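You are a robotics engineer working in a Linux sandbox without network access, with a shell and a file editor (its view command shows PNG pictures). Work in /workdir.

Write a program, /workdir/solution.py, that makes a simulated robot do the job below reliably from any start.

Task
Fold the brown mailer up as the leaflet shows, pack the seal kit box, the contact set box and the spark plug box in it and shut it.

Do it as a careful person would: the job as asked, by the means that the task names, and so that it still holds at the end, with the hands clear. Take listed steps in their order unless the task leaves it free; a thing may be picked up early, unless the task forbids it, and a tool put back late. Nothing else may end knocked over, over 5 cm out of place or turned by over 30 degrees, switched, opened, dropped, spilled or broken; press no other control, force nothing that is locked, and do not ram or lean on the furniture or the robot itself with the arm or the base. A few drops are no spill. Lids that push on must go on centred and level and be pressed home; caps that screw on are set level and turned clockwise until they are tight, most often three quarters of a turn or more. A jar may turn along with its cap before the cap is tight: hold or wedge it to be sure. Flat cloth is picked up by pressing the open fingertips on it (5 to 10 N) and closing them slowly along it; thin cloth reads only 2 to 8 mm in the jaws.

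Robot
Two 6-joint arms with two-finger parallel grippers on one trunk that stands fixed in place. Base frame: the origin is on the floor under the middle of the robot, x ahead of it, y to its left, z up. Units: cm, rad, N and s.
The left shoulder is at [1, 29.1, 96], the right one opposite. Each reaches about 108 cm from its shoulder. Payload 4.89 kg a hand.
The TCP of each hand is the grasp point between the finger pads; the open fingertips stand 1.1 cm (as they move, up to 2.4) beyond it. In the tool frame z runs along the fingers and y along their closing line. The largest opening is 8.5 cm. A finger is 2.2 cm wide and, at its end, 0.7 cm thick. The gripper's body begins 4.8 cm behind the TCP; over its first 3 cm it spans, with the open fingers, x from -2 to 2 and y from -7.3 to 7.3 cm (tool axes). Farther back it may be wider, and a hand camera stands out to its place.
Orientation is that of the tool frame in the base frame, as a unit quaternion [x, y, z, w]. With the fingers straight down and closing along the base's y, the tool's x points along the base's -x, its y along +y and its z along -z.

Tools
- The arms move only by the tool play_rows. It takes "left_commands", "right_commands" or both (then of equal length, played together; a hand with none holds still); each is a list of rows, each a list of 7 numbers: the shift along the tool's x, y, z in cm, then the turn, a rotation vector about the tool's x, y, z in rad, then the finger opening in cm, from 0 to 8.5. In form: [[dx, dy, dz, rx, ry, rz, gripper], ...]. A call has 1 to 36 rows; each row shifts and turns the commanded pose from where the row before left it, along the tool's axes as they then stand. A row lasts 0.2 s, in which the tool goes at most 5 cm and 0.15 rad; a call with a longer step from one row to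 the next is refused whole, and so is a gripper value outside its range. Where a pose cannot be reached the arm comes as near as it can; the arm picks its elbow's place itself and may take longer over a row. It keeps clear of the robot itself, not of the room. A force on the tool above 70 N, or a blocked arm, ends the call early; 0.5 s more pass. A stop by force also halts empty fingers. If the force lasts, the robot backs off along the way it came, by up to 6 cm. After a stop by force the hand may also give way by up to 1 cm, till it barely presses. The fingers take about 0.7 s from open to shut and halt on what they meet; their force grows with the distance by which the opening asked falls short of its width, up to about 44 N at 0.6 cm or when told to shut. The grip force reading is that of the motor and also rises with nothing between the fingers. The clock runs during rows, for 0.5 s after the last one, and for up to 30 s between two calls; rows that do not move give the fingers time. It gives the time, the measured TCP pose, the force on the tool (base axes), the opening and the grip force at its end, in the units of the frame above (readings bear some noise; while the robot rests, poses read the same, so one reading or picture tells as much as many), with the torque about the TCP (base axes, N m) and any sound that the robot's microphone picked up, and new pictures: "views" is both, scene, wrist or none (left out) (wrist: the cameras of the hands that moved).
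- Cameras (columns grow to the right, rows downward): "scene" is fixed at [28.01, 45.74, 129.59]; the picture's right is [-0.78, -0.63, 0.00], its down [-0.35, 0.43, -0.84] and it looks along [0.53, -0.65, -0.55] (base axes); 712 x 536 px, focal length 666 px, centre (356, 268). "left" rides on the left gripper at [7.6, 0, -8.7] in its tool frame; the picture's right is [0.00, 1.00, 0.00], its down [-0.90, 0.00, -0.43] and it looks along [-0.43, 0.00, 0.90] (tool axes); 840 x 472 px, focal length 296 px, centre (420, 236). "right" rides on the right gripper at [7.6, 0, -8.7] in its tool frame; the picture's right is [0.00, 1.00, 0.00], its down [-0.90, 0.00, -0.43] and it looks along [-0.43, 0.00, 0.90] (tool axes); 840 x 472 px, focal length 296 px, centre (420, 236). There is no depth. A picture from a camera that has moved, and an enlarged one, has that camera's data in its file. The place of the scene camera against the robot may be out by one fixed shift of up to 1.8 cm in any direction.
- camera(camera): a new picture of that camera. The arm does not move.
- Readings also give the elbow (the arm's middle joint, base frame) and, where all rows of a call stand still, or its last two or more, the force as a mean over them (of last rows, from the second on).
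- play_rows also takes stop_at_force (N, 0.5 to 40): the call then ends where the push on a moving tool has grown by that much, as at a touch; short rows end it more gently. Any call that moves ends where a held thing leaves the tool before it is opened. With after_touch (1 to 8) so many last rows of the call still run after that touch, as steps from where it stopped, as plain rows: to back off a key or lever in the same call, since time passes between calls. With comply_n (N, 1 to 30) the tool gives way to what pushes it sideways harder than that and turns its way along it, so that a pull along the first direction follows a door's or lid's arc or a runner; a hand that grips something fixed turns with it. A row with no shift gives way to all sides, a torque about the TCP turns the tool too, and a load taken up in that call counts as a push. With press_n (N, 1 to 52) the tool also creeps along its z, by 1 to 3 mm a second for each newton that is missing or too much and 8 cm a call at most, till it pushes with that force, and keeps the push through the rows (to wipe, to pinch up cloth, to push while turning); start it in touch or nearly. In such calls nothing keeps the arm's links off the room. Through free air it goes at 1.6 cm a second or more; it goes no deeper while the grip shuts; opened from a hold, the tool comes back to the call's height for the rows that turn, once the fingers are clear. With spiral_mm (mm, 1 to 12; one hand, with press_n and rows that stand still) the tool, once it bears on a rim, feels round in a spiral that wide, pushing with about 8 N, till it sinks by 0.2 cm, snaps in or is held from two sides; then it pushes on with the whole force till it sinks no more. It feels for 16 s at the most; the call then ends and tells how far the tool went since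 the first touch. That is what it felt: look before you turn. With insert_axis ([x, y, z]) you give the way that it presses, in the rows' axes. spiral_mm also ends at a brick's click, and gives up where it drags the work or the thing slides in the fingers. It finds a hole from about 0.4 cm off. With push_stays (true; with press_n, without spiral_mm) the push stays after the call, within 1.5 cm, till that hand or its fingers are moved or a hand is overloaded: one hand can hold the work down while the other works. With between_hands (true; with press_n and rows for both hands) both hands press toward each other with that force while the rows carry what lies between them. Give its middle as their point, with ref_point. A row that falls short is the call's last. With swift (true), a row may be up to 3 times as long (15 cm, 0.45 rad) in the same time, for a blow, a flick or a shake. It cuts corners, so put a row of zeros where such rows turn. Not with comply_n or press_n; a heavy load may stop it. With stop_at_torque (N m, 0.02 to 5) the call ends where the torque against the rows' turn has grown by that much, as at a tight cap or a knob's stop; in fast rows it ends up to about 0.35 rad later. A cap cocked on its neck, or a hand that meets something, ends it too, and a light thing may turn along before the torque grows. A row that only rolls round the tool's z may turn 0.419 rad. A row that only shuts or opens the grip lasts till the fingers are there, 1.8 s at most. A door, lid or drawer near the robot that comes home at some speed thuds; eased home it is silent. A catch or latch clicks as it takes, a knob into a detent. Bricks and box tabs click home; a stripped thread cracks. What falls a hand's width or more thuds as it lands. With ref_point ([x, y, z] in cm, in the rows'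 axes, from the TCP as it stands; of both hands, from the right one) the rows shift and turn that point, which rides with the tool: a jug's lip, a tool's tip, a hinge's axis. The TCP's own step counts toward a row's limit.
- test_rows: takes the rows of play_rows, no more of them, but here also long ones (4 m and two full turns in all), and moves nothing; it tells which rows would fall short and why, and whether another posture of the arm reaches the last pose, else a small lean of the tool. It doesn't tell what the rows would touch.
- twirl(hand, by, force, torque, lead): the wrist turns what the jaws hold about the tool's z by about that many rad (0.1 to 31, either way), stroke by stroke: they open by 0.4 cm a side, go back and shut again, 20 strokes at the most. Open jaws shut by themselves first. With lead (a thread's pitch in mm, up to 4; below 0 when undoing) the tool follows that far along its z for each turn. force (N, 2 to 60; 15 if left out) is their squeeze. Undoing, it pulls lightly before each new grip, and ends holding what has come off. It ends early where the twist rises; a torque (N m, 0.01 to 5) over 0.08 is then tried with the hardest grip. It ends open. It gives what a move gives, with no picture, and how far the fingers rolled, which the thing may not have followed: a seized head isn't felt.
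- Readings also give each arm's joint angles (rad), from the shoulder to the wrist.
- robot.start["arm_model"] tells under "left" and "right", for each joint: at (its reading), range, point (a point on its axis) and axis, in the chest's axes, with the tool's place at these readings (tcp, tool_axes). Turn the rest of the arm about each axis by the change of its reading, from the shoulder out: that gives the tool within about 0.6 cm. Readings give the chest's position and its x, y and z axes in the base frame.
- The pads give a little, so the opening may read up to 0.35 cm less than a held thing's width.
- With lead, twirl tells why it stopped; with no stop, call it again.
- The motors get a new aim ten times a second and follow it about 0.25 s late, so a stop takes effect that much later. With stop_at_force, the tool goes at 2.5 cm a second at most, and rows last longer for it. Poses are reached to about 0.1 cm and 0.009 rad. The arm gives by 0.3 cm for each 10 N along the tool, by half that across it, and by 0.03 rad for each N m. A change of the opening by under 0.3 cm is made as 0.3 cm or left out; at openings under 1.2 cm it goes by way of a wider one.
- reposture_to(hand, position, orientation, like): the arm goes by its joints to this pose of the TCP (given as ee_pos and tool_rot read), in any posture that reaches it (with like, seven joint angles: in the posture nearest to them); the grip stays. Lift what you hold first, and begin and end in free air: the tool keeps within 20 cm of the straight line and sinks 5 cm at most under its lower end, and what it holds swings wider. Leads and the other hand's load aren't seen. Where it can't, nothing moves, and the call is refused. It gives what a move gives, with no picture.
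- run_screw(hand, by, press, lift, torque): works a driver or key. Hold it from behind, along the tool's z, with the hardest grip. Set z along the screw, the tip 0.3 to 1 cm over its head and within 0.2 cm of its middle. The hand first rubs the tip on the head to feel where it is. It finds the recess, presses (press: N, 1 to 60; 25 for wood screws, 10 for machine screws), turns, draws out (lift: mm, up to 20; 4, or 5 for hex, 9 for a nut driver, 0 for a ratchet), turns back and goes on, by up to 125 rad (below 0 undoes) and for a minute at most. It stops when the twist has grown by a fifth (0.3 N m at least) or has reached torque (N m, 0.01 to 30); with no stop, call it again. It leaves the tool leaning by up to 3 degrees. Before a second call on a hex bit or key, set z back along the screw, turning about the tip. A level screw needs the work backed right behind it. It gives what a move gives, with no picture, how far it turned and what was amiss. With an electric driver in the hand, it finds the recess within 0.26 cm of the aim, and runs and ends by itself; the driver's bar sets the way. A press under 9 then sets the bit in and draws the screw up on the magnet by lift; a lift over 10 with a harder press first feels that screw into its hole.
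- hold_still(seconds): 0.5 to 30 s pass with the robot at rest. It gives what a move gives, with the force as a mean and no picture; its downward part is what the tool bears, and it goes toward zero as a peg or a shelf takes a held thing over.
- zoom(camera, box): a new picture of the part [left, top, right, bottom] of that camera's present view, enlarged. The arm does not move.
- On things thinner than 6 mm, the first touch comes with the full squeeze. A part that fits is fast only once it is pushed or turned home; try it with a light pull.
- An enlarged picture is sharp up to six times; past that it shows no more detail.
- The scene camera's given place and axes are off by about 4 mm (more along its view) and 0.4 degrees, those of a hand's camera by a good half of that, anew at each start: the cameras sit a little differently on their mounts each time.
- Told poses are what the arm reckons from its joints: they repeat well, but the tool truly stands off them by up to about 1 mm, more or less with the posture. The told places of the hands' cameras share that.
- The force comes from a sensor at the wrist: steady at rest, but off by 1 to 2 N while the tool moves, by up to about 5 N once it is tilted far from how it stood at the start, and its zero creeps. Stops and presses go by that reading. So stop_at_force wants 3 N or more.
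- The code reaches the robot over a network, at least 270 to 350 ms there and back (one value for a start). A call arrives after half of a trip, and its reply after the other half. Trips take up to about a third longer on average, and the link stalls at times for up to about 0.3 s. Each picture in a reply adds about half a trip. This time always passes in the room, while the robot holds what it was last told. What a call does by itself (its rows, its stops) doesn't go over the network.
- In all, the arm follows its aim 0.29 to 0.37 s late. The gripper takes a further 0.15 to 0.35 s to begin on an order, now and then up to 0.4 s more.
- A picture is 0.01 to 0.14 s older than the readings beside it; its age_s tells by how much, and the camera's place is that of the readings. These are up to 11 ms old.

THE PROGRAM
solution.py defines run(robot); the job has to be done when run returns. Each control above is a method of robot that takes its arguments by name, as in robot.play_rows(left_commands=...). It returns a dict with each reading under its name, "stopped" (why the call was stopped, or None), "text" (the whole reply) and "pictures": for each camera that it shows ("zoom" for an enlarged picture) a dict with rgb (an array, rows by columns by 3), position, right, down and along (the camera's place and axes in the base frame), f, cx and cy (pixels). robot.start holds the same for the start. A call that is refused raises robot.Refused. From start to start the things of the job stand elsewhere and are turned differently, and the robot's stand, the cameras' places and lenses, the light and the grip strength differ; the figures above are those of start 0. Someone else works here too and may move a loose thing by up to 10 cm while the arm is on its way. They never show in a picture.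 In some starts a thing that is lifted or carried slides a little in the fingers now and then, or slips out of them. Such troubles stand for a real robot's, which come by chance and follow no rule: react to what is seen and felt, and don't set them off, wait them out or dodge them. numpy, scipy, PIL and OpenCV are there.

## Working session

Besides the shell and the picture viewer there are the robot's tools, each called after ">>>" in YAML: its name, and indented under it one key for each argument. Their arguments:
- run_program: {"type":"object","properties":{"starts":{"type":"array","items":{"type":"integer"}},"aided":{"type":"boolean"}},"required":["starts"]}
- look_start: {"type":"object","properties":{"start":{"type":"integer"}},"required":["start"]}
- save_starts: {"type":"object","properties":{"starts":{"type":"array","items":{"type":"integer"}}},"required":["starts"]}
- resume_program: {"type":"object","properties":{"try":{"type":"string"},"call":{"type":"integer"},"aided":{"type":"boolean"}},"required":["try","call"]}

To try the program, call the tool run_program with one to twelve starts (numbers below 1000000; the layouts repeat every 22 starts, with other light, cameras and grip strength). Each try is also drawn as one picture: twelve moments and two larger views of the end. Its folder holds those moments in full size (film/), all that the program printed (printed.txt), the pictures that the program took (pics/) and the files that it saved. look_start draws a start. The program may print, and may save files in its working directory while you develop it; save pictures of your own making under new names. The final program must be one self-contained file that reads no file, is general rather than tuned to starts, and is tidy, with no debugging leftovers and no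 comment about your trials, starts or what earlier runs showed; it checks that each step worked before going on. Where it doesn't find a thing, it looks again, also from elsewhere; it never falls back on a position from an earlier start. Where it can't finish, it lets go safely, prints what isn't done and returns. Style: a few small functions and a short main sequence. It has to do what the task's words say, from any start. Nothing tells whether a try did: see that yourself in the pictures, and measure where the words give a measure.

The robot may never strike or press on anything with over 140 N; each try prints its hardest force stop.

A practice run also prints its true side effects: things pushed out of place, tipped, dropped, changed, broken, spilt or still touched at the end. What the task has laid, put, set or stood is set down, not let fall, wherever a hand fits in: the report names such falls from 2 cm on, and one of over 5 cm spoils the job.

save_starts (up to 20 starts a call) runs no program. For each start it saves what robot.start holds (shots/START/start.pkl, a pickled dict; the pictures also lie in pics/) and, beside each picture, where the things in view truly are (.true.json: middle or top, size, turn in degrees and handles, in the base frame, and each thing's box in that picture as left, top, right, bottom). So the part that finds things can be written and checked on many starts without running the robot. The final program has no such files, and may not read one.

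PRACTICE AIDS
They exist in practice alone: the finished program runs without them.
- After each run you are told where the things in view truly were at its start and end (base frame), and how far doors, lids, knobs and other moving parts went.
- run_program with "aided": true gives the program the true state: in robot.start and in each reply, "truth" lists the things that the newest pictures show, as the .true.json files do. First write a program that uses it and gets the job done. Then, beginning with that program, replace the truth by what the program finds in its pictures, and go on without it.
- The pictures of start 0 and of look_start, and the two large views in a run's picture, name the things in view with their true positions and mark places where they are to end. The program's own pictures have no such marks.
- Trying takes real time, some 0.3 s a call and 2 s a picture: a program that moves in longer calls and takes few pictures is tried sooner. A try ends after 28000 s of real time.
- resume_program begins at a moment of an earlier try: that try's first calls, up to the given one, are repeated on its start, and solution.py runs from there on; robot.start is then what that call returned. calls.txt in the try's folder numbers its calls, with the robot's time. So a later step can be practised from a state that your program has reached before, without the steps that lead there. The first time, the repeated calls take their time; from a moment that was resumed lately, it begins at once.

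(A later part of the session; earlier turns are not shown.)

```bash
cd /workdir/dev/f; cat e_pack.py g_main.py
```

```text
# ---------------------------------------------------------------- the small boxes

SHOULDER = {"left": vec(6, 42), "right": vec(6, -42)}
REACH = 88.5        # how far from the shoulder an upright hand works with ease
SQUEEZE = 0.25      # how far the jaws are told to shut past a carton's width
FOREARM = 26.6      # from the wrist to the fingertips


def distance(hand, point):
    return float(np.linalg.norm(point[:2] - SHOULDER[hand]))


def nearest_hand(point):
    return min(HANDS, key=lambda hand: distance(hand, point))


def grip_plan(box, hand):
    """How to take a box: its width across the jaws, the hand's heading and its leans along and across the box."""
    out = box.pose[:2] - SHOULDER[hand]
    bearing = np.degrees(np.arctan2(out[1], out[0]))
    need = np.degrees(np.arcsin(np.clip((distance(hand, box.pose) - REACH) / FOREARM, 0, 1)))
    plans = []
    for width, yaw in ((box.size[1], box.pose[2]), (box.size[0], box.pose[2] + 90)):
        skew = wrap(yaw - bearing, 180)
        across = np.clip(need * sin(skew), -7, 7)
        along = (need - across * sin(skew)) / max(cos(skew), 0.2)
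        if width < 6.5:
            plans.append((max(along, 30), width, bearing + skew, min(along, 36), across))
    return min(plans)[1:]


def in_tray(job, box):
    return job.tabs[-1] > 0 and np.all(np.abs(to_frame(job.arms.frame, box.pose[:2])) < (6, 9.5))


def grasp(job, box, hand):
    """The frame in which a box is gripped, the opening on the way there, the hold on it and one that keeps it level."""
    width, heading, along, across = grip_plan(box, hand)
    play = 2.4
    if in_tray(job, box):
        play, along, across = 1.3, 0, 0
        heading = job.arms.frame[2] + wrap(heading - job.arms.frame[2], 180)
    hold, level = (at((0, 0, 0.55 + 1.07 * sin(along)), tool(-along, lean), width - SQUEEZE, 2) for lean in (across, 0))
    return vec(*box.pose[:2], heading), min(width + play, 8.5), hold, level


def pick(job, name):
    """Look at a box from close by, grip it and lift it off. Returns the hand, its hold and the box."""
    arms, box = job.arms, job.find(name)
    hand = nearest_hand(box.pose)
    frame, opening, hold, level = grasp(job, box, hand)
    for _ in range(4):
        arms.play({hand: [raised(hold, np.clip(arms.here(hand).tcp[2] - 5, 9, 22), opening), raised(hold, 9, opening)]}, frame)
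        box, hover = find_box([job.view(hand)], BOXES[name], job.edge), frame
        del job.boxes[name]
        job.expect(box, f"the {name} is not where it was")
        job.boxes[name] = box
        frame, opening, hold, level = grasp(job, box, hand)
        if np.all(np.abs(frame - hover) < (1.5, 1.5, 15)):
            break
    arms.play({hand: [raised(hold, 3.5, opening)._replace(rows=4)]}, frame)
    job.expect(not arms.play({hand: [raised(hold, 0, opening)]}, frame, feel=8), f"a finger met the {name}")
    arms.play({hand: [hold]}, frame)
    job.expect(arms.holds(hand), f"the {name} is not between the jaws")
    arms.carrier = hand
    arms.play({hand: [raised(hold, 3.5)]}, frame, step=2)
    return hand, level, box


def set_down(job, hand, hold, frame, play):
    """Lower a held box till it stands, and open the jaws by so much."""
    arms = job.arms
    arms.play({hand: [raised(hold, 1.6)._replace(rows=3)]}, frame, step=3)
    job.expect(arms.holds(hand), "the box has slipped from the jaws")
    arms.play({hand: [raised(hold, -0.3)]}, frame, step=0.3, feel=4)
    arms.carrier, here = None, arms.here(hand)._replace(grip=min(hold.grip + SQUEEZE + play, 8.5), rows=2)
    arms.play({hand: [here]}, ROOM)
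    arms.play({hand: [raised(here, 3.2)._replace(rows=3)]}, ROOM)


def outline(box, margin=0.0):
    """Points round a box's foot, in the room."""
    half = np.array(box.size[:2]) / 2 + margin
    points = np.array([(a * half[0], b * half[1]) for a in (-1, 0, 1) for b in (-1, 0, 1)])
    return to_room(box.pose, points)


def in_the_way(points, start, goal):
    """Whether any of these points is where the blank passes from start to goal, or where the hands work there."""
    u, v = to_frame(goal, points).T
    from_lid = np.hypot(u - 8, np.maximum(np.abs(v) - 13.3, 0))
    if np.any((np.abs(u) < 5) & (np.abs(v) < 41) | (u < 14) & (np.abs(v) < 25) | (from_lid < 11)):
        return True
    for frame in route(start, goal):
        u, v = to_frame(frame, points).T
        if np.any((np.abs(u) < 7.5) & (np.abs(v) < 24) | (u > -14) & (u < 29.5) & (np.abs(v) < np.where(u < 11, 19, 15))):
            return True
    return False


def free_spot(job, name, hand, goal):
    """The nearest place in easy reach where a box is out of the way and the open hand has room round it."""
    box, others = job.boxes[name], [b.pose[:2] for other, b in job.boxes.items() if other != name]
    spots = [vec(x, y, 0) for x in np.arange(job.edge + 8, 93, 1.5) for y in np.arange(-46, 46.1, 1.5)]
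    ring = np.c_[cos(np.arange(12) * 30), sin(np.arange(12) * 30)]
    for spot in sorted(spots, key=lambda spot: np.linalg.norm(spot[:2] - box.pose[:2])):
        if (distance(hand, spot) < REACH - 2 and nearest_hand(spot) == hand
                and all(np.linalg.norm(spot[:2] - other) > 10 for other in others)
                and not in_the_way(to_room(spot, ring * (max(box.size) / 2 + 1.5)), job.arms.frame, goal)
                and job.bare(to_room(spot, np.r_[ring * 3, ring * 6.5]))):
            return spot
    raise Trouble(f"no free place for the {name}")


def put_aside(job, name, goal):
    """Set a box down where it is in easy reach and out of the way."""
    box = job.find(name)
    spot = free_spot(job, name, nearest_hand(box.pose), goal)
    hand, hold, box = pick(job, name)
    job.arms.play({hand: [raised(hold, 3.5)]}, spot, step=3)
    set_down(job, hand, hold, spot, 1.6)
    job.boxes[name] = box._replace(pose=spot)


def too_far(box):
    return distance(nearest_hand(box.pose), box.pose) > REACH + 2.5


def carry_in(job, hand, hold, box):
    """Carry a box over the side wall to above its place: round the lid's wings, and low for as long as it can be."""
    arms, (u, v) = job.arms, to_frame(job.arms.frame, box.pose[:2]) - hold.tcp[:2]
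    if not in_tray(job, box):
        lane = np.copysign(23, v + hold.tcp[1]) - hold.tcp[1]
        stops = [(u, v), (u, lane if u > 0 and abs(v) < abs(lane) else v), (min(u, 12), lane), (0, lane), (0, lane * 0.7)]
        arms.play({hand: [raised(hold, 3.2, u=u, v=v) for u, v in stops] + [raised(hold, 7, v=lane * 0.7)]}, step=3)
    for _ in range(3):
        idle = mirrored([VIEW]) if hand == "left" else [VIEW]
        arms.play({other: [raised(hold, 7)] if other == hand else idle for other in HANDS}, step=3)
        if job.in_place():
            return
        job.expect(job.see([job.view(other) for other in HANDS]), "the mailer can't be made out")


def stowed(job, name, box):
    """Whether a box leaves room for the tuck, the wings and, beside it, the fingers that bring the last box."""
    u, v = to_frame(job.arms.frame, outline(box)).T
    final = BOXES[name].final
    return in_tray(job, box) and u.min() > -5.1 and np.abs(v).max() < 8.5 and (abs(final) < 1 or np.min(v * np.sign(final)) > 2.1)


def pack(job, name):
    """Set a box down in the mailer, where the hand has room, push it over to its place and look at what is in there."""
    arms, (_, _, put, final) = job.arms, BOXES[name]
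    if too_far(job.find(name)):
        put_aside(job, name, arms.frame)
        job.look()
    hand, hold, box = pick(job, name)
    hold = raised(hold, BOARD, u=0.4, v=put)
    carry_in(job, hand, hold, box)
    set_down(job, hand, hold, arms.frame, 0.6)
    if final != put:
        push, half = np.sign(final - put), hold.grip / 2
        first, last = put - push * (half + 1.7), final - push * (half + 0.9)
        arms.play({hand: [at((0.4, first, 4), tool(), rows=6), at((0.4, first, 0.9), tool(), rows=3),
                          at((0.4, last, 0.9), tool(), rows=6), at((0.4, last - push, 1.5), tool(), rows=2)]})
    arms.play({hand: [at((0, put / 2, 10), tool(), arms.aim[hand].grip), at((-1, 0, 15), tool(), 6)]})
    views = {other: job.view(other) for other in HANDS}
    job.see(views.values())
    for other in {name, *job.packed}:
        job.packed.discard(other)
        box = job.boxes[other] = find_box([views[hand]], BOXES[other], job.edge) or job.boxes[other]
        if stowed(job, other, box):
            job.packed.add(other)


# ---------------------------------------------------------------- laying the blank out

PIVOT = vec(4, 0)       # the point about which the blank sweeps the smallest circle
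BACK_NOOK, FRONT_NOOK, TUCK_NOOK = (5.8, 14.75), (-5.8, 14.75), (22.4, 8.3)


def route(start, goal, count=12):
    """The blank's poses on its way: first it is shifted, then it is turned."""
    first, last = to_room(start, PIVOT), to_room(goal, PIVOT)
    stations = [(first + (last - first) * part, start[2]) for part in np.linspace(0, 1, 5)]
    stations += [(last, yaw) for yaw in np.linspace(start[2], goal[2], count + 1)[1:]]
    return [vec(*(pivot - to_room(vec(0, 0, yaw), PIVOT)), yaw) for pivot, yaw in stations]


def work_place(job):
    """Where the blank is to lie: square to the robot, where both arms can lean their hands all round it."""
    x = max(62, job.edge + 8.4)
    if 10.2 < x - job.edge < 14:       # keep the lifting finger off the table's very edge
        x = job.edge + (10.2 if x - job.edge < 12 else 14)

    def bother(goal):
        crowd = sum(in_the_way(outline(box), job.arms.frame, goal) for box in map(job.find, BOXES))
        return crowd, abs(goal[1] - job.arms.frame[1])

    return min((vec(x, y, 0) for y in (-4, -2, 0, 2, 4)), key=bother)


def nook_plan(job, goal):
    """Two opposite inner corners of the outline by which the fingertips can take the blank toward the goal."""
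    start, plans = job.arms.frame, []
    for limit in (60, 40, 25):
        yaw = start[2] - np.clip(wrap(start[2]), -limit, limit)
        frames = route(start, vec(*(to_room(goal, PIVOT) - to_room(vec(0, 0, yaw), PIVOT)), yaw), 6)
        for corner in (BACK_NOOK, TUCK_NOOK):
            for side in (1, -1):
                nooks = [vec(*corner) * (1, side), vec(*FRONT_NOOK) * (1, -side)]
                nooks.sort(key=lambda nook: -to_room(start, nook)[1])
                left, right = (np.array([to_room(frame, nook) for frame in frames]) for nook in nooks)
                reach = max(distance(hand, p) for hand, path in zip(HANDS, (left, right)) for p in path)
                slack = min((left - right)[:, 1].min() - 14, REACH + 1 - reach,
                            min(left[:, 0].min(), right[:, 0].min()) - job.edge - 2.5)
                plans.append((slack > 0, limit if slack > 0 else 0, corner == BACK_NOOK and slack > 0, slack, nooks, frames))
    return max(plans, key=lambda plan: plan[:4])[4:]


def slide_blank(job, goal):
    """Stand a fingertip in each of two inner corners of the blank and slide it over the table."""
    arms = job.arms
    nooks, frames = nook_plan(job, goal)
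    # The fingertips' narrow sides are square and their backs are bevelled; a bevel that turns the card rides up on it.
    square_to_u = (frames[-1][2] - frames[0][2]) * nooks[0].prod() >= 0
    spin, half = (0, vec(1.07, 0.62)) if square_to_u else (90, vec(0.62, 1.07))
    spin -= 180 * np.round((spin + (frames[0][2] + frames[-1][2]) / 2) / 180)

    def pin(nook, frame, play=0.12, z=-0.03, rows=1):
        spot = to_room(frame, nook + np.sign(nook) * (half + play))
        return at((*spot, z), tool(0, 0, frame[2] + spin), rows=rows)

    def pins(*stations):
        return {hand: [pin(nook, *station) for station in stations] for hand, nook in zip(HANDS, nooks)}

    arms.play(pins((frames[0], 1.3, 12), (frames[0], 1.3, 5)), ROOM)
    job.expect(job.in_place(), "the mailer has been moved")
    arms.play(pins((frames[0], 1.3, 0.8), (frames[0], 1.3, -0.03, 3), (frames[0], 0.12, -0.03, 4)), ROOM)
    arms.play(pins(*[(frame,) for frame in frames[1:]]), ROOM, step=1.2, swing=0.06)
    arms.play(pins((frames[-1], 0.7, 0.05, 2), (frames[-1], 0.9, 10)), ROOM)
    arms.frame = frames[-1]


def feel_table(job):
    """Touch the blank with each hand, to learn the table's height as that hand reckons it."""
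    arms, middle = job.arms, to_room(job.arms.frame, PIVOT - (3, 0))
    frame = vec(*middle, 0)
    arms.both([at((0, 13, 10), tool())], frame=frame)
    for hand, side in HANDS.items():
        arms.play({hand: [at((0, 6 * side, 2.5), tool())]}, frame)
        job.expect(arms.play({hand: [at((0, 6 * side, -3), tool())]}, frame, step=0.25, feel=4), "no table under the hand")
        arms.table[hand] = arms.reading(hand)[0][2] - finger_length(0) - BOARD
        arms.play({hand: [at((0, 6 * side, 3), tool(), rows=2), at((0, 13 * side, 10), tool())]}, frame)
    job.felt = True


# ---------------------------------------------------------------- the job

VIEW = at((-3, 22, 25), tool(), rows=4)
TOP = np.dstack(np.meshgrid(np.arange(40, 110), np.arange(-60, 60), indexing="ij")).reshape(-1, 2)


class Job:
    """The arms, and what is known of the things on the table."""

    def __init__(self, robot):
        self.robot, self.arms = robot, Arms(robot)
        self.casts = {hand: table_tints(robot.start["pictures"][hand]["rgb"]) for hand in HANDS}
        self.mounts = {hand: np.zeros(6) for hand in HANDS}
        self.backdrops, self.edge, self.clear = {}, None, set()
        self.folds = {name: 0.0 for name in PANELS}
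        self.boxes, self.packed = {}, set()
        self.felt, self.tabs = False, {1: 0, -1: 0}

    @staticmethod
    def expect(condition, trouble):
        if not condition:
            raise Trouble(trouble)

    def view(self, hand, picture=None):
        """What a hand's camera shows. Places where it shows bare table are noted."""
        picture = picture or self.robot.camera(camera=hand)["pictures"][hand]
        view = View(hand, picture, self.casts[hand], self.mounts[hand], self.arms.table[hand])
        self.clear.update(map(tuple, TOP[view.sample(view.top, TOP)].tolist()))
        return view

    def bare(self, points):
        return all(tuple(point) in self.clear for point in np.round(points).astype(int).tolist())

    def blots(self, views):
        return [card_blot(view, self.edge, self.backdrops.get(view.hand)) for view in views]

    def park(self, frame):
        self.arms.both([VIEW], frame=frame, step=4.8)
        self.arms.catch_up()

    def see(self, views, expected=None):
        """Take the mailer's place and folds from these views; expected are the angles that the last step should leave."""
        blots, expected = self.blots(views), expected or {}
        frame, folds, amiss = track_mailer(blots, self.arms.frame, self.folds, expected)
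        if amiss > FAIR_FIT:
            everything = {name: expected.get(name, angle) for name, angle in self.folds.items() if name != "base"}
            frame, folds, amiss = track_mailer(blots, frame, self.folds, everything)
        if amiss <= FAIR_FIT:
            self.arms.frame, self.folds = frame, folds
        return amiss <= FAIR_FIT

    def note_boxes(self, views):
        """Note boxes that are new or have moved; a view from afar tells less than the close one that came before."""
        for name, kind in BOXES.items():
            box = find_box(views, kind, self.edge)
            if box is None or name in self.packed and in_tray(self, box):
                continue
            self.packed.discard(name)
            if name not in self.boxes or np.linalg.norm((box.pose - self.boxes[name].pose)[:2]) > 2:
                self.boxes[name] = box

    def look(self, expected=None):
        """Find the mailer and the boxes from above; look again from elsewhere if it has moved or can't be made out."""
        for shift in (0, 0, -5, 5):
            over = vec(np.clip(self.arms.frame[0] + shift, 56, 80), np.clip(self.arms.frame[1], -18, 18), 0)
            self.park(over)
            views = [self.view(hand) for hand in HANDS]
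            if self.see(views, expected):
                self.note_boxes(views)
                if shift or np.linalg.norm((self.arms.frame - over)[:2]) < 5:
                    return views
        raise Trouble("the mailer can't be made out")

    def survey(self):
        views = [self.view(hand, self.robot.start["pictures"][hand]) for hand in HANDS]
        self.park(vec(59, 0, 0))
        views += [self.view(hand) for hand in HANDS]
        self.edge = table_edge(views)
        self.arms.frame = search_mailer(self.blots(views), self.folds)
        self.note_boxes(views)
        self.look()

    def calibrate(self):
        """Look at the flat blank with the hands turned three ways, to learn how the cameras sit on their mounts."""
        views, halfway = self.look(), at((4, 25, 25), tool(0, 0, -75))
        for way in (halfway, at((12, 21, 25), tool(0, 0, -150))):
            self.arms.both([way], step=4.8)
            views += [self.view(hand) for hand in HANDS]
        self.arms.both([halfway, VIEW], step=4.8)
        blots = self.blots(views)
        frame, mounts = fit_mounts(blots, self.arms.frame, self.folds)
        self.expect(mismatch(blots, mailer_solids(frame, self.folds)) < FAIR_FIT, "the views of the blank disagree")
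        self.arms.frame, self.mounts = frame, mounts
        self.backdrops = {view.hand: mark_clutter(view, frame, self.folds) for view in views[:2]}

    def find(self, name):
        """A box as it was last seen; one that is missing is looked for from several places."""
        for x, y in ((62, 36), (76, 34), (76, 14), (58, 14)):
            if name not in self.boxes:
                self.arms.both([at((x, y, 26), tool(), 8.5, 4)], frame=ROOM, step=4.8)
                self.note_boxes([self.view(hand) for hand in HANDS])
        self.expect(name in self.boxes, f"the {name} is nowhere to be seen")
        return self.boxes[name]

    def in_place(self):
        """Whether the mailer, seen from where the hands are now, still lies where it did."""
        blots, known = self.blots([self.view(hand) for hand in HANDS]), self.arms.frame
        frame, folds = fit_mailer(blots, known, self.folds, bent(self.folds), (16, 10, 6, 4))
        return np.all(np.abs(frame - known) < (0.8, 0.8, 3)) and mismatch(blots, mailer_solids(frame, folds)) < 0.15

    def approach(self, lead, aide, side=1):
        """Bring the hands up to the mailer, and make sure that it wasn't moved meanwhile."""
        known = self.arms.frame
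        self.arms.move(lead, aide, side)
        if not self.in_place():
            self.arms.let_go()
            self.look()
            self.expect(np.all(np.abs(self.arms.frame - known) < (0.5, 0.5, 2)), "the mailer has been moved")
            self.arms.move(lead, aide, side)


def attempt(job, what, action, done, tries=4, folds=None):
    """Do a step until it is seen to be done; folds are the angles that it should leave."""
    for _ in range(tries):
        if done():
            return
        try:
            action()
        except Trouble as trouble:
            print(f"{what}: {trouble}")
            job.arms.let_go()
        job.look(folds)
    job.expect(done(), what)


def fold(job, what, action, slack, **folds):
    attempt(job, what, action, lambda: all(job.folds[name] > angle - slack for name, angle in folds.items()), folds=folds)


def lay_out(job):
    """Clear the work place and slide the blank there."""
    attempt(job, "feel the table", lambda: feel_table(job), lambda: job.felt)
    goal = work_place(job)
    for name in BOXES:
        attempt(job, f"move the {name} out of the way", lambda: put_aside(job, name, goal),
                lambda: not in_the_way(outline(job.find(name)), job.arms.frame, goal) and not too_far(job.find(name)), 5)
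    attempt(job, "lay the blank out", lambda: slide_blank(job, goal),
            lambda: np.all(np.abs(wrap(job.arms.frame - goal)) < (1, 1.5, 2.5)), 7)
    attempt(job, "set the cameras up", job.calibrate, lambda: job.backdrops)


def fold_up(job):
    fold(job, "crease the walls", lambda: (lay_out(job), start_walls(job)), 18, front=43, back=38)
    fold(job, "fold the back wall", lambda: fold_back_wall(job), 25, back=82, lid=-16, back_ear=-34, back_ear_r=-34)
    fold(job, "fold the front wall", lambda: fold_front_wall(job), 25, front=86, front_ear=-35, front_ear_r=-35)
    for hand, side in HANDS.items():
        fold(job, f"fold the {hand} ears in", lambda: fold_ears(job, side), 60,
             **{sided(name, side): 90 for name in ("front_ear", "back_ear")})
    for hand, side in HANDS.items():
        roll = {sided(name, side): 90 for name in ("outer", "top", "inner")}
        attempt(job, f"roll the {hand} wall in till its tabs click", lambda: roll_side(job, side),
                lambda: job.tabs[side] >= 2 and job.folds[sided("outer", side)] > 80, folds=roll)


def fill_and_shut(job):
    attempt(job, "pack the boxes", lambda: pack(job, next(name for name in BOXES if name not in job.packed)),
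            lambda: len(job.packed) == len(BOXES), 12)
    fold(job, "fold the wings and the tuck", lambda: crease_flaps(job), 25, wing=62, wing_r=62, tuck=56)
    fold(job, "shut the lid", lambda: shut_lid(job), 8, lid=90, wing=89, wing_r=89, tuck=90)


def run(robot):
    job = Job(robot)
    try:
        job.survey()
        lay_out(job)
        fold_up(job)
        fill_and_shut(job)
        print("The mailer is folded, packed and shut.")
    except (Trouble, robot.Refused) as trouble:
        print(f"Not done, from this step on: {trouble}")
        job.arms.let_go()
```

```bash
cd /workdir; for s in 6 9 11 0 8 10 12 15; do echo "== $s"; grep -E "PRINT|BOX|IN_PLACE False|SEE False" runs/039_start$s/log.txt | cut -c1-200; done; ls runs/039_start6 | head -30; cat dev/lg.sh; cat dev/f/z_log.py
```

```text
== 6
    BOX seal kit box [95.89,-19.32,33.09]  true [96.1,-19.3,74.9,-147.0]
    BOX contact set box [67.78,-22.56,134.53]  true [67.7,-22.6,74.9,134.0]
PRINT roll the right wall in till its tabs click: the side wall is not between the jaws
    BOX seal kit box [89.18,-27.99,-0.35]  true [89.2,-28.0,74.9,180.0]
    BOX seal kit box [65.34,-4.05,176.55]  true [65.3,-3.9,75.2,177.0]
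    BOX contact set box [75.58,-29.49,179.17]  true [75.6,-29.5,74.9,179.0]
    BOX seal kit box [65.39,-4.05,-2.17]  true [65.3,-3.9,75.2,177.0]
    BOX contact set box [66.09,7.28,-4.13]  true [65.7,7.2,75.2,179.0]
    BOX spark plug box [86.9,38.39,148.59]  true [86.7,38.3,75.1,-31.0]
    BOX spark plug box [65.81,1.9,-2.63]  true [65.4,1.9,75.4,-2.0]
    BOX seal kit box [65.78,-4.02,177.34]  true [65.3,-3.9,75.2,177.0]
    BOX contact set box [66.19,7.39,176.92]  true [65.7,7.2,75.2,179.0]
PRINT The mailer is folded, packed and shut.
== 9
    BOX seal kit box [96.05,-23.97,171.84]  true [96.0,-23.9,74.9,172.0]
    BOX seal kit box [90.7,-34.03,0.24]  true [90.7,-34.0,74.9,-180.0]
    BOX seal kit box [66.71,-1.73,-0.43]  true [66.6,-1.5,75.2,-179.0]
    BOX contact set box [85.06,-23.51,92.03]  true [85.1,-23.4,74.9,92.0]
    BOX seal kit box [66.7,-1.72,-0.7]  true [66.6,-1.5,75.2,-179.0]
    BOX contact set box [66.42,9.73,-0.12]  true [66.3,9.6,75.2,3.0]
    BOX spark plug box [91.6,25.49,-5.8]  true [91.4,25.4,75.1,-6.0]
    BOX seal kit box [67.15,-1.66,1.38]  true [66.6,-1.5,75.2,-179.0]
    BOX spark plug box [66.91,4.11,1.7]  true [66.4,4.0,75.4,2.0]
    BOX contact set box [66.6,9.85,-0.23]  true [66.3,9.6,75.2,3.0]
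PRINT The mailer is folded, packed and shut.
== 11
    BOX seal kit box [72.6,-33.36,182.17]  true [72.8,-33.5,74.9,2.0]
    BOX spark plug box [80.61,23.05,131.19]  true [80.5,23.1,75.1,132.0]
    BOX seal kit box [83.11,-37.19,0.13]  true [83.2,-37.1,74.9,0.0]
    BOX seal kit box [66.61,-7.7,-1.84]  true [66.5,-7.5,75.2,-1.0]
    BOX contact set box [72.87,-46.85,138.84]  true [73.0,-46.8,74.9,-42.0]
    BOX seal kit box [66.55,-7.68,177.73]  true [66.5,-7.5,75.2,-1.0]
    BOX contact set box [66.61,3.76,177.37]  true [66.2,3.7,75.2,2.0]
    BOX spark plug box [87.48,30.58,0.08]  true [87.4,30.5,75.1,180.0]
    BOX spark plug box [66.2,-1.66,179.99]  true [65.9,-1.8,75.4,-180.0]
    BOX seal kit box [66.63,-7.62,-1.49]  true [66.5,-7.5,75.2,-1.0]
    BOX contact set box [66.67,3.89,-1.08]  true [66.2,3.7,75.2,2.0]
PRINT The mailer is folded, packed and shut.
== 0
    BOX seal kit box [80.89,-29.61,85.95]  true [81.0,-29.7,74.9,86.0]
    BOX spark plug box [85.82,17.76,54.3]  true [85.9,17.5,75.1,-126.0]
    BOX seal kit box [80.14,-39.91,180.36]  true [80.1,-40.0,74.9,0.0]
    BOX seal kit box [66.6,-9.22,-0.43]  true [66.5,-9.2,75.2,0.0]
    BOX contact set box [88.4,-34.58,115.05]  true [88.4,-34.7,74.9,-65.0]
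PRINT pack the boxes: the contact set box is not between the jaws
    BOX contact set box [81.45,-27.2,-66.29] SIDE true [82.1,-27.2,74.9,-66.0]
    BOX contact set box [82.04,-27.05,114.05]  true [82.1,-27.2,74.9,-66.0]
    BOX seal kit box [66.6,-9.19,0.17]  true [66.5,-9.2,75.2,0.0]
    BOX contact set box [66.55,2.11,0.66]  true [66.5,1.9,75.2,2.0]
    BOX spark plug box [83.06,27.66,0.19]  true [83.1,27.5,75.1,180.0]
    BOX seal kit box [66.86,-9.15,1.39]  true [66.5,-9.2,75.2,0.0]
    BOX spark plug box [66.4,-3.24,182.17]  true [66.2,-3.4,75.4,-178.0]
    BOX contact set box [66.74,2.12,180.1]  true [66.5,1.9,75.2,2.0]
PRINT The mailer is folded, packed and shut.
== 8
    BOX contact set box [100.39,-20.14,181.99]  true [100.3,-20.1,74.9,-178.0]
    BOX seal kit box [76.47,-31.3,7.28]  true [76.4,-31.3,74.9,-173.0]
    BOX seal kit box [63.27,-1.85,-2.11]  true [63.1,-1.6,75.2,177.0]
    BOX contact set box [90.17,-23.56,-0.84]  true [90.1,-23.5,74.9,180.0]
    BOX seal kit box [63.26,-1.84,177.59]  true [63.1,-1.6,75.2,177.0]
    BOX contact set box [63.55,9.61,175.58]  true [63.4,9.5,75.2,179.0]
    BOX spark plug box [76.71,36.58,123.9]  true [76.5,36.6,75.1,-56.0]
PRINT pack the boxes: stopped in row 8 (left hand): the held thing left the tool; the commanded pose is now the measured one
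    BOX spark plug box [77.01,36.82,-15.7]  true [76.8,36.8,75.1,-15.0]
    BOX spark plug box [76.97,36.84,-15.67]  true [76.8,36.8,75.1,-15.0]
    BOX seal kit box [63.26,-1.84,-2.82]  true [63.1,-1.6,75.2,177.0]
    BOX contact set box [63.92,9.62,177.18]  true [63.4,9.5,75.2,179.0]
    BOX spark plug box [63.68,4.43,178.55]  true [63.3,4.4,75.4,-1.0]
PRINT The mailer is folded, packed and shut.
== 10
    BOX seal kit box [67.44,-30.27,85.45]  true [67.7,-30.0,74.9,-95.0]
    BOX spark plug box [98.0,22.37,-25.11]  true [97.9,22.2,75.1,155.0]
    BOX seal kit box [75.44,-36.97,180.15]  true [75.6,-37.1,74.9,-180.0]
    BOX seal kit box [66.53,-9.46,181.46]  true [66.6,-9.4,75.2,-179.0]
    BOX contact set box [93.98,-24.9,140.35]  true [94.2,-25.1,74.9,-40.0]
    BOX seal kit box [66.59,-9.42,0.99]  true [66.6,-9.4,75.2,-179.0]
    BOX contact set box [66.06,2.09,-0.83]  true [66.1,1.8,75.2,4.0]
    BOX spark plug box [88.7,30.6,0.24]  true [88.7,30.5,75.1,180.0]
    BOX seal kit box [66.76,-9.4,182.27]  true [66.6,-9.4,75.2,-179.0]
    BOX spark plug box [66.26,-3.56,2.14]  true [66.0,-3.7,75.4,-178.0]
    BOX contact set box [66.39,2.09,179.57]  true [66.1,1.8,75.2,4.0]
PRINT The mailer is folded, packed and shut.
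== 12
    BOX seal kit box [86.5,-39.64,149.04]  true [86.4,-39.6,74.9,149.0]
    BOX seal kit box [66.96,-9.25,1.46]  true [66.7,-9.2,75.2,-178.0]
    BOX contact set box [76.0,-40.75,153.57]  true [75.9,-40.8,74.9,-27.0]
    BOX seal kit box [66.94,-9.26,1.87]  true [66.7,-9.2,75.2,-178.0]
    BOX contact set box [66.28,2.46,182.31]  true [66.1,2.1,75.2,4.0]
    BOX spark plug box [66.98,-7.72,55.29]  true [90.7,19.3,75.1,-165.0]
    BOX spark plug box None  true [90.7,19.3,75.1,-165.0]
PRINT pack the boxes: the spark plug box is not where it was
    BOX spark plug box [66.99,-7.6,54.84]  true [90.7,19.3,75.1,-165.0]
    BOX spark plug box None  true [90.7,19.3,75.1,-165.0]
PRINT pack the boxes: the spark plug box is not where it was
    BOX seal kit box [67.32,-10.83,2.86]  true [66.7,-9.2,75.2,-178.0]
    BOX spark plug box [90.67,19.53,15.67]  true [90.7,19.3,75.1,-165.0]
    BOX spark plug box [66.87,-3.15,2.86]  true [66.6,-3.4,75.4,-177.0]
    BOX seal kit box [67.08,-9.09,182.95]  true [66.7,-9.2,75.2,-178.0]
    BOX contact set box [66.13,2.48,0.72]  true [66.1,2.1,75.2,4.0]
PRINT The mailer is folded, packed and shut.
== 15
    BOX seal kit box [70.7,-26.82,12.13]  true [70.7,-26.9,74.9,-168.0]
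    BOX seal kit box [62.94,-3.19,181.72]  true [62.5,-3.2,75.2,-179.0]
    BOX contact set box [84.58,-20.33,97.72]  true [84.6,-20.4,74.9,-82.0]
    BOX contact set box [62.25,8.36,3.49]  true [62.1,8.0,75.2,-177.0]
    BOX seal kit box [62.93,-3.17,182.16]  true [62.5,-3.2,75.2,-179.0]
    BOX spark plug box [74.58,34.15,170.01]  true [74.5,34.0,75.1,170.0]
    BOX contact set box [62.63,8.35,3.87]  true [62.1,8.0,75.2,-177.0]
    BOX seal kit box [62.94,-3.19,181.9]  true [62.5,-3.2,75.2,-179.0]
    BOX spark plug box [62.62,2.73,1.99]  true [62.3,2.6,75.4,-178.0]
PRINT The mailer is folded, packed and shut.
calls.txt
film
film.png
log.txt
p002.pkl
p003.pkl
p005.pkl
p006.pkl
p015.pkl
p016.pkl
p018.pkl
p029.pkl
p030.pkl
p032.pkl
p043.pkl
p044.pkl
p046.pkl
p047.pkl
p052.pkl
p053.pkl
p055.pkl
p056.pkl
p058.pkl
p059.pkl
p061.pkl
p062.pkl
p065.pkl
p066.pkl
p068.pkl
p069.pkl
#!/bin/sh
# lg.sh RUNDIR FROM_PATTERN [TO_PATTERN]
sed -n "/$2/,/${3:-ZZZZZ}/p" /workdir/runs/$1/log.txt | sed -e 's/ [LR] F\[[^]]*\] *$//' -e 's/stopped in row/STOP/; s/the force on the tool changed by as much.*/felt/; s/the commanded pose.*//' | cut -c1-170


# ======== dev: logging
import pickle, sys, time, traceback
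LOG = open('log.txt', 'w')
def log(*a):
    print(*[str(np.round(x, 2).tolist()).replace(' ', '') if isinstance(x, np.ndarray) else (round(x, 2) if isinstance(x, float) else x) for x in a], file=LOG, flush=True)
TN = {'front wall': 'front', 'back wall': 'back', 'lid': 'lid', 'tuck flap': 'tuck'}
for _a, _b in (('left', ''), ('right', '_r')):
    for _k, _v in {'front ear': 'front_ear', 'back ear': 'back_ear', 'lid wing': 'wing', 'outer wall': 'outer', 'wall top': 'top', 'inner wall': 'inner'}.items(): TN[_a + ' ' + _k] = _v + _b
def where():
    f = sys._getframe(2)
    while f and f.f_code.co_name in ('play', 'move', 'both', 'approach', 'picture', 'in_place', '<dictcomp>', '<listcomp>', '<genexpr>', 'camera', 'play_rows', 'park', 'look', 'find', 'send', 'follow', 'view', 'see', 'spy'): last = f; f = f.f_back
    return f'{f.f_code.co_name}:{f.f_lineno - f.f_code.co_firstlineno}' if f else '?'
class Spy:
    def __init__(s, robot):
        s.r = robot; s.start = robot.start; s.Refused = robot.Refused; s.n = 0; s.job = None; s.truth = {}; s.fresh = set(); s.take(robot.start); s.fake = type(robot).__name__ == 'Fake'
    def take(s, r):
        for t in r.get('truth', []): k = t['name'].replace('brown mailer ', ''); s.truth[k] = t; s.fresh.add(k)
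    def play_rows(s, **k):
        w = where()
        if s.fake: s.r.tag = w; s.r.job = s.job
        r = s.r.play_rows(**k); s.n += 1; a = s.job.arms; out = []; Y = yawed(a.frame[2])
        for h in HANDS:
            out.append(h[0].upper()); g = r[h + '_gripper_width']
            if h + '_commands' in k:
                p = vec(*r[h + '_ee_pos']) + Rotation.from_quat(r[h + '_tool_rot']).as_matrix()[:, 2] * finger_length(g)
                out.append((Y.T @ (p - vec(*a.frame[:2], 74))).round(1))
            out.append('F' + str((Y.T @ vec(*r[h + '_wrist_force'])).round().astype(int).tolist()).replace(' ', ''))
            if g > .1: out.append('g%.2f/%.0f' % (g, r[h + '_gripper_force']))
        extra = [l[:150] for l in r['text'].split('\n') if 'heard' in l or 'short' in l]
        log(s.n, w, 't%.0f' % r['t'], *out, (r['stopped'] or '')[:110], *extra)
        return r
    def camera(s, **k):
        w = where(); r = s.r.camera(**k); s.n += 1; s.take(r)
        if not s.fake:
            a = s.job.arms; c = k['camera']
            P = dict(r['pictures'][c]); P['png'] = cv2.imencode('.png', P.pop('rgb'))[1]
            P.update(where=w, n=s.n, hand=c, truth={t['name'].replace('brown mailer ', ''): t for t in r.get('truth', [])}, frame=a.frame.copy(), folds=dict(s.job.folds), table=dict(a.table),
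                     job={k: (v if k != 'boxes' else {n: tuple(b) for n, b in v.items()}) for k, v in vars(s.job).items() if k in ('casts', 'mounts', 'edge', 'boxes', 'packed', 'tabs')},
                     tool=(r.get(c + '_ee_pos') or a.reply.get(c + '_ee_pos'), r.get(c + '_tool_rot') or a.reply.get(c + '_tool_rot')))
            pickle.dump(P, open('p%03d.pkl' % s.n, 'wb'))
        return r
    def zoom(s, **k):
        r = s.r.zoom(**k); s.n += 1; s.take(r)
        if not s.fake: pickle.dump({t['name'].replace('brown mailer ', ''): t for t in r.get('truth', [])}, open('t%03d.pkl' % s.n, 'wb'))
        return r
    def __getattr__(s, k): return getattr(s.r, k)
    def state(s):
        m = s.truth.get('brown mailer')
        return (vec(*m['centre'][:2], wrap(m['yaw'] + 90)) if m else None), {TN[k]: t['now'] for k, t in s.truth.items() if 'now' in t}
def brief(f): return ' '.join('%s=%.0f' % (k.replace('_ear', 'E').replace('_r', 'R'), a) for k, a in f.items() if abs(a) > 1.5)
_init = Job.__init__
def _init2(self, robot): _init(self, robot); robot.job = self
Job.__init__ = _init2
_see = Job.see
def _see2(self, views, expected=None):
    t0 = time.time(); ok = _see(self, views, expected); r = self.robot; f, folds = r.state()
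    amiss = mismatch(self.blots(views), mailer_solids(self.arms.frame, self.folds))
    log('    SEE', ok, self.arms.frame, 'amiss %.4f' % amiss, brief(self.folds), '(%.0fs)' % (time.time() - t0))
    if f is not None:
        fresh = [TN.get(n) for n in r.fresh]
        log('    err', wrap(self.arms.frame - f), ' '.join('%s:%.0f(true)' % (k, a) for k, a in folds.items() if k in fresh and abs(a - self.folds[k]) > 6))
    r.fresh = set()
    return ok
Job.see = _see2
_find_box = find_box
def find_box(views, kind, edge):
    b = _find_box(views, kind, edge); name = [n for n, k in BOXES.items() if k is kind][0]; t = SPY.truth.get(name)
    if len(views) == 1 or b is not None and t and np.hypot(*(b.pose[:2] - t['centre'][:2])) > 1.5:
        log('    BOX', name, None if b is None else b.pose, '' if b is None or b.size == kind.size else 'SIDE', 'true', t and vec(*t['centre'], t['yaw']))
    return b
_in_place = Job.in_place
def _in_place2(self):
    ok = _in_place(self); f = self.robot.state()[0]
    if not ok or f is not None and np.abs(wrap(self.arms.frame - f))[:2].max() > .5: log('    IN_PLACE', ok, self.arms.frame, f)
    return ok
Job.in_place = _in_place2
_park = Job.park
def _park2(self, frame): _park(self, frame); self.robot.fresh = set()
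Job.park = _park2
_survey = Job.survey
def _survey2(self): _survey(self); log('    EDGE', self.edge, {n: b.pose.round(1).tolist() for n, b in self.boxes.items()})
Job.survey = _survey2
_print = print
def print(*a, **k):
    if 'file' not in k: log('PRINT', *a)
    _print(*a, **k)
_run = run
def run(robot):
    global SPY
    SPY = Spy(robot)
    try: _run(SPY)
    except Exception: log(traceback.format_exc()); raise
```

```bash
cd /workdir; grep -n -E "BOX|PRINT|SEE|pick|pack:" runs/039_start12/log.txt | sed -n '/seal kit box \[66.94/,$p' | cut -c1-190 | head -60; cat dev/ov.py; cat dev/vl.py
```

```text
172:    BOX seal kit box [66.94,-9.26,1.87]  true [66.7,-9.2,75.2,-178.0]
173:    BOX contact set box [66.28,2.46,182.31]  true [66.1,2.1,75.2,4.0]
175:    SEE True [66.25,-3.75,2.78] amiss 0.0025 front=88 back=92 lid=-19 frontE=90 backE=91 outer=89 top=89 inner=90 frontER=90 backER=88 outerR=91 topR=93 innerR=90 (1s)
177:    BOX spark plug box [66.98,-7.72,55.29]  true [90.7,19.3,75.1,-165.0]
178:199 pick:6 t484 L F[0,0,1] R [0.6,-3.9,9.7] F[1,0,0] g3.68/0 
179:    BOX spark plug box None  true [90.7,19.3,75.1,-165.0]
180:PRINT pack the boxes: the spark plug box is not where it was
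184:    SEE True [66.26,-3.73,2.73] amiss 0.0031 front=88 back=92 lid=-19 frontE=90 backE=91 outer=89 top=89 inner=90 frontER=90 backER=88 outerR=90 topR=93 innerR=90 (1s)
186:    BOX spark plug box [66.99,-7.6,54.84]  true [90.7,19.3,75.1,-165.0]
187:206 pick:6 t497 L F[1,0,1] R [0.7,-3.8,9.7] F[0,1,0] g3.68/0 
188:    BOX spark plug box None  true [90.7,19.3,75.1,-165.0]
189:PRINT pack the boxes: the spark plug box is not where it was
193:    SEE True [66.25,-3.73,2.75] amiss 0.0029 front=88 back=92 lid=-18 frontE=90 backE=91 outer=89 top=89 inner=90 frontER=90 backER=88 outerR=91 topR=93 innerR=90 (1s)
195:213 pack:3 t508 L [-2.3,39.9,26.1] F[0,0,1] g8.52/0 R [-5.7,-32.0,26.0] F[1,1,0] g8.48/0 
196:    BOX seal kit box [67.32,-10.83,2.86]  true [66.7,-9.2,75.2,-178.0]
197:216 pick:6 t514 L [25.9,21.8,9.9] F[0,0,1] g4.84/0 R F[1,0,0] g8.48/0 
198:    BOX spark plug box [90.67,19.53,15.67]  true [90.7,19.3,75.1,-165.0]
199:218 pick:14 t516 L [25.5,22.0,4.3] F[0,0,1] g4.84/0 R F[1,1,0] g8.48/0 
200:219 pick:15 t518 L [25.5,22.1,0.8] F[0,0,1] g4.84/0 R F[1,1,0] g8.48/0 
201:220 pick:16 t521 L [25.5,22.1,0.6] F[0,0,1] g2.40/8 R F[1,1,0] g8.48/0 
202:221 pick:19 t522 L [25.6,22.0,4.1] F[0,0,0] g2.40/8 R F[1,1,0] g8.48/0 
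209:230 pack:15 t541 L [-1.1,0.0,15.1] F[0,0,1] g6.04/0 R F[1,1,0] 
210:    SEE True [66.08,-3.56,2.55] amiss 0.0017 front=91 back=92 lid=-20 frontE=90 backE=91 outer=91 top=89 inner=90 frontER=90 backER=88 outerR=89 topR=93 innerR=90 (1s)
212:    BOX spark plug box [66.87,-3.15,2.86]  true [66.6,-3.4,75.4,-177.0]
213:    BOX seal kit box [67.08,-9.09,182.95]  true [66.7,-9.2,75.2,-178.0]
214:    BOX contact set box [66.13,2.48,0.72]  true [66.1,2.1,75.2,4.0]
216:    SEE True [66.25,-3.75,2.81] amiss 0.0027 front=88 back=92 lid=-19 frontE=90 backE=91 outer=89 top=89 inner=90 frontER=90 backER=88 outerR=91 topR=93 innerR=90 (1s)
233:    SEE True [66.48,-3.55,2.02] amiss 0.0015 front=88 back=91 lid=-22 tuck=55 frontE=90 backE=91 wing=62 outer=89 top=88 inner=90 frontER=90 backER=88 wingR=61 outerR=90 topR=93 innerR=9
246:    SEE True [66.5,-3.51,1.14] amiss 0.0005 front=89 back=92 lid=90 tuck=90 frontE=90 backE=91 wing=89 outer=90 top=89 inner=90 frontER=90 backER=88 wingR=89 outerR=90 topR=93 innerR=90 
248:PRINT The mailer is folded, packed and shut.
"""ov.py RUN:N ... -> /tmp/m.png picture | classes, with the job's state after that look (or truth with T=1)"""
import sys; sys.path.insert(0,'/workdir/dev')
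from vl import *
exec(open('/workdir/dev/f/a_model.py').read()); exec(open('/workdir/dev/f/c_vision.py').read())
def view(P): J=P['job']; h=P['hand']; return View(h,P,J['casts'][h],J['mounts'][h],P['table'][h])
if __name__=='__main__':
    ims=[]
    for a in sys.argv[1:]:
        run,n=a.split(':'); n=int(n); P=pic(run,n); V=view(P); B=card_blot(V,P['job']['edge'])
        N=pic(run,[k for k in pics(run) if k>n+1][0]); fr,folds=N['frame'],dict(N['folds'])
        if 'T' in os.environ: folds.update(truth(run,n if P['hand']=='left' else n-1)[1])
        x,y=B.corner; h,w=B.known.shape; sub=P['rgb'][y:y+h,x:x+w,::-1]; k=min(1.6,400/h,520/w); c=np.zeros((400,520,3),np.uint8); o=cv2.resize(sub,None,fx=k,fy=k); c[:o.shape[0],:o.shape[1]]=o[:400,:520]
        ims+=[c,overlay(P,mailer_solids(fr,folds),B,1.6,(400,520))]; print(a,P['job']['edge'],np.round(P['job']['casts'][P['hand']],2),B.corner)
    grid(ims,2)
"""offline vision helpers"""
import pickle,glob,json,cv2,numpy as np,os,sys
def shot(n):
    S=pickle.load(open(f'/workdir/shots/{n}/start.pkl','rb')); T={}
    for f in glob.glob(f'/workdir/shots/{n}/pics/*.true.json'):
        J=json.load(open(f)); J=J if isinstance(J,list) else J.get('things',J)
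        for t in J: T[t['name'].replace('brown mailer ','')]=t
    return S,T
def pic(run,n):
    P=pickle.load(open(f'/workdir/runs/{run}/p{n:03d}.pkl','rb')); P['rgb']=cv2.imdecode(P['png'],1); return P
def pics(run):
    return [int(os.path.basename(f)[1:4]) for f in sorted(glob.glob(f'/workdir/runs/{run}/p*.pkl'))]
def grid(ims,w=2,size=None):
    if size: ims=[cv2.resize(i,size,interpolation=cv2.INTER_AREA) for i in ims]
    ims=ims+[ims[0]*0]*(-len(ims)%w)
    cv2.imwrite('/tmp/m.png',np.vstack([np.hstack(ims[i:i+w]) for i in range(0,len(ims),w)]))
EDGE={'20':46,'13':52,'5':62,'16':42}
def edge_of(run): return EDGE[run.split('start')[1]]
TN={'front wall':'front','back wall':'back','lid':'lid','tuck flap':'tuck'}
for _a,_b in (('left',''),('right','_r')):
    for _k,_v in {'front ear':'front_ear','back ear':'back_ear','lid wing':'wing','outer wall':'outer','wall top':'top','inner wall':'inner'}.items(): TN[_a+' '+_k]=_v+_b
def truth(run,n):
    """merged truth of the look whose first picture is n"""
    T={}
    for k in (n,n+1): T.update(pic(run,k)['truth'])
    f=f'/workdir/runs/{run}/t{n+2:03d}.pkl'
    if os.path.exists(f): T.update(pickle.load(open(f,'rb')))
    m=T.get('brown mailer'); fr=None
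    if m:
        fr=np.array([*m['centre'][:2],(m['yaw']+90+180)%360-180])
        for k in ('outer wall','inner wall','wall top'):
            if 'left '+k in T and 'right '+k in T:
                d=np.array(T['left '+k]['centre'])-T['right '+k]['centre']; fr[2]=np.degrees(np.arctan2(-d[0],d[1]))
    return fr,{TN[k]:t['now'] for k,t in T.items() if 'now' in t},T
def overlay(P,solids,B,k=1.5,size=(640,800)):
    im=P['rgb'][...,::-1].copy(); D=B.drawn(solids); x,y=B.corner; h,w=D.shape
    sub=im[y:y+h,x:x+w]; sub[B.known==0]//=3; sub[(D>0)&(B.covered==0)]=(255,0,255); sub[(D==0)&(B.covered>0)]=(0,255,0)
    k=min(k,size[0]/h,size[1]/w); o=cv2.resize(sub,None,fx=k,fy=k,interpolation=cv2.INTER_NEAREST if k>=1 else cv2.INTER_AREA); c=np.zeros((*size,3),np.uint8); c[:o.shape[0],:o.shape[1]]=o[:size[0],:size[1]]
    return cv2.putText(c,str(P.get('n','')),(5,25),0,.8,(0,255,255),2)
```

```bash
cd /workdir; grep -n -E "roll_side|PRINT|raise_side|SEE|err" runs/039_start6/log.txt | sed -e 's/stopped in row/STOP/' | cut -c1-200 | sed -n '18,80p'
```

```text
86:    err [-0.05,-0.02,0.19] 
94:    SEE True [65.75,1.99,1.13] amiss 0.0013 front=85 back=81 lid=-17 frontE=-35 backE=-34 frontER=-35 backER=-34 (1s)
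95:    err [-0.05,-0.01,0.13] 
104:    SEE True [65.81,1.97,0.69] amiss 0.0011 front=80 back=80 lid=-17 frontE=90 backE=92 frontER=-35 backER=-34 (1s)
105:    err [0.01,-0.03,-0.31] 
114:    SEE True [65.84,1.99,0.88] amiss 0.0010 front=72 back=66 lid=-17 frontE=90 backE=91 frontER=90 backER=89 (1s)
115:    err [-0.06,-0.01,-0.12] 
116:133 roll_side:12 t303 L [-8.0,19.9,14.1] F[0,0,1] R [0.1,-4.0,10.1] F[0,-1,0] 
117:136 roll_side:13 t307 L F[0,1,1] R [0.0,-3.3,0.7] F[-3,-2,23] 
125:144 raise_side:12 t336 L [-0.0,15.9,5.9] F[2,1,0] R F[-3,-2,23] 
126:145 raise_side:13 t340 L [0.0,7.2,6.9] F[0,2,4] R F[-3,-2,24] 
127:146 raise_side:16 t342 L [0.0,8.9,14.2] F[1,0,1] R F[-3,-2,23] 
128:147 roll_side:18 t345 L [-0.5,20.3,5.8] F[0,0,1] g4.16/0 R F[-3,-2,23] 
129:148 roll_side:19 t351 L [-0.5,8.1,4.2] F[0,0,5] g4.44/1 R F[-2,-1,23] 
130:149 roll_side:20 t354 L [-0.5,9.2,3.4] F[0,-1,2] g3.64/1 R F[0,0,2] STOP 5 (left hand): the held thing left the tool; the commanded pose is now the measured one
131:150 roll_side:20 t356 L [-0.5,9.5,3.3] F[-2,-2,3] g3.64/0 R [0.1,-3.3,0.7] F[-2,-2,27] 
132:151 roll_side:21 t358 L [-0.5,9.4,3.3] F[-2,-3,1] g1.84/2 R F[-2,-2,26] 
133:152 roll_side:22 t360 L [-0.5,9.5,3.3] F[-2,0,2] g0.92/25 R F[-2,-2,27] 
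134:153 roll_side:27 t364 L F[0,1,2] g0.92/25 R [3.1,9.5,6.4] F[0,-2,33] 
135:154 roll_side:30 t366 L [-0.5,9.5,3.3] F[-2,-1,2] g2.64/0 R F[0,-2,30]  heard: click, click
136:155 roll_side:31 t368 L [-5.5,9.5,9.8] F[-1,-1,2] g2.64/0 R F[0,-2,28] 
137:156 roll_side:32 t370 L [-8.0,24.0,16.0] F[0,0,0] R [2.0,-0.0,11.4] F[0,0,-1] 
139:    SEE True [65.89,1.93,1.01] amiss 0.0021 front=88 back=90 lid=-17 frontE=90 backE=91 outer=89 top=89 inner=90 frontER=90 backER=89 (1s)
140:    err [-0.01,-0.07,0.01] wing:7(true)
141:160 roll_side:12 t378 L [0.0,4.0,9.9] F[1,0,1] R [-8.0,-20.0,13.9] F[0,0,1] 
142:163 roll_side:13 t382 L [0.0,3.3,0.7] F[-4,3,28] R F[0,0,1] 
148:169 raise_side:12 t401 L F[-3,3,27] R [-0.1,-16.0,5.7] F[2,-2,-1] 
149:170 raise_side:13 t405 L F[-3,3,27] R [-0.0,-7.3,6.7] F[0,-2,4] 
150:171 raise_side:16 t407 L F[-3,3,27] R [-0.1,-9.1,14.0] F[0,0,0] 
151:172 roll_side:18 t410 L F[-3,3,28] R [-0.5,-20.5,5.6] F[0,1,-1] g4.08/0 
152:173 roll_side:19 t415 L F[-2,2,27] R [-0.5,-8.3,4.0] F[0,-1,4] g4.52/1 
153:174 roll_side:20 t419 L F[-2,2,27] R [-0.4,-9.0,4.2] F[2,13,19] g4.24/8 
154:175 roll_side:21 t426 L F[-1,2,26] R [-0.7,-8.9,4.4] F[-3,10,17] g2.24/8 
155:176 roll_side:22 t428 L F[-2,1,27] R [-0.7,-9.0,3.8] F[-4,9,12] g1.88/25 
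156:177 roll_side:25 t430 L F[-2,1,27] R [-0.6,-9.1,3.9] F[-1,11,-2] g1.84/25 
157:PRINT roll the right wall in till its tabs click: the side wall is not between the jaws
161:    SEE True [65.05,1.81,-2.36] amiss 0.0019 front=91 back=90 lid=-18 frontE=90 backE=91 outer=89 top=89 inner=90 frontER=90 backER=90 outerR=52 topR=87 innerR=-2 (1s)
162:    err [0.05,-0.19,0.64] wing:7(true) top_r:58(true) inner_r:38(true)
163:183 roll_side:12 t444 L [0.0,4.0,9.9] F[0,0,1] R [-8.0,-20.1,13.9] F[0,-1,0] 
164:186 roll_side:13 t448 L [0.0,3.2,0.7] F[-5,1,28] R F[0,-1,0] 
165:187 roll_side:18 t451 L F[-5,1,28] R [-0.6,-20.5,5.6] F[1,1,-1] g4.16/0 
166:188 roll_side:19 t456 L F[-5,1,27] R [-0.5,-8.4,3.8] F[0,1,2] g4.16/0 
167:189 roll_side:20 t459 L F[-5,1,27] R [-0.5,-9.6,3.3] F[0,2,0] g3.60/1 
168:190 roll_side:21 t462 L F[-4,-1,28] R [-0.5,-9.1,3.3] F[0,13,-1] g2.00/6 
169:191 roll_side:22 t463 L F[-4,0,27] R [-0.6,-9.3,3.4] F[-1,6,4] g1.00/25 
170:192 roll_side:27 t468 L [3.1,-9.6,6.2] F[-1,2,33] R F[1,-1,2] g0.96/25  heard: click, click
171:193 roll_side:30 t470 L F[-1,2,30] R [-0.6,-9.6,3.2] F[-1,-1,0] g2.64/0 
172:194 roll_side:31 t472 L F[0,2,30] R [-5.6,-9.6,9.7] F[0,1,0] g2.64/0 
173:195 roll_side:32 t474 L [2.1,-0.1,11.4] F[1,0,0] R [-8.1,-24.1,15.9] F[0,0,0] 
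175:    SEE True [65.09,1.55,-2.13] amiss 0.0015 front=92 back=92 lid=-18 frontE=90 backE=91 outer=89 top=89 inner=90 frontER=90 backER=90 outerR=91 topR=90 innerR=90 (3s)
176:    err [0.09,-0.15,-0.13] wing:7(true)
191:    SEE True [65.0,1.56,-2.22] amiss 0.0092 front=92 back=91 lid=-17 frontE=90 backE=91 outer=90 top=89 inner=90 frontER=90 backER=90 outerR=90 topR=89 innerR=90 (4s)
192:    err [0.0,-0.14,-0.22] wing:7(true)
195:    SEE True [65.12,1.56,-2.15] amiss 0.0014 front=92 back=92 lid=-18 frontE=90 backE=91 outer=90 top=88 inner=90 frontER=90 backER=90 outerR=91 topR=89 innerR=90 (1s)
196:    err [0.12,-0.14,-0.15] wing:7(true) top_r:95(true)
211:    SEE True [64.98,1.59,-2.25] amiss 0.0098 front=91 back=92 lid=-18 frontE=90 backE=91 outer=90 top=88 inner=90 frontER=90 backER=90 outerR=90 topR=92 innerR=90 (3s)
212:    err [-0.02,-0.11,-0.25] wing:7(true)
216:    SEE True [65.1,1.56,-2.15] amiss 0.0024 front=89 back=92 lid=-18 frontE=90 backE=91 outer=89 top=87 inner=90 frontER=90 backER=90 outerR=90 topR=93 innerR=90 (1s)
217:    err [0.1,-0.14,-0.15] wing:7(true)
231:    SEE True [65.05,1.75,-2.32] amiss 0.0018 front=92 back=92 lid=-19 frontE=90 backE=91 outer=91 top=87 inner=90 frontER=90 backER=90 outerR=89 topR=93 innerR=90 (1s)
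232:    err [0.05,0.05,-0.32] top:93(true) wing:7(true)
237:    SEE True [65.08,1.57,-2.17] amiss 0.0027 front=91 back=92 lid=-18 frontE=90 backE=91 outer=89 top=86 inner=90 frontER=90 backER=90 outerR=91 topR=93 innerR=90 (1s)
238:    err [0.08,-0.13,-0.17] top:93(true) wing:7(true)
```

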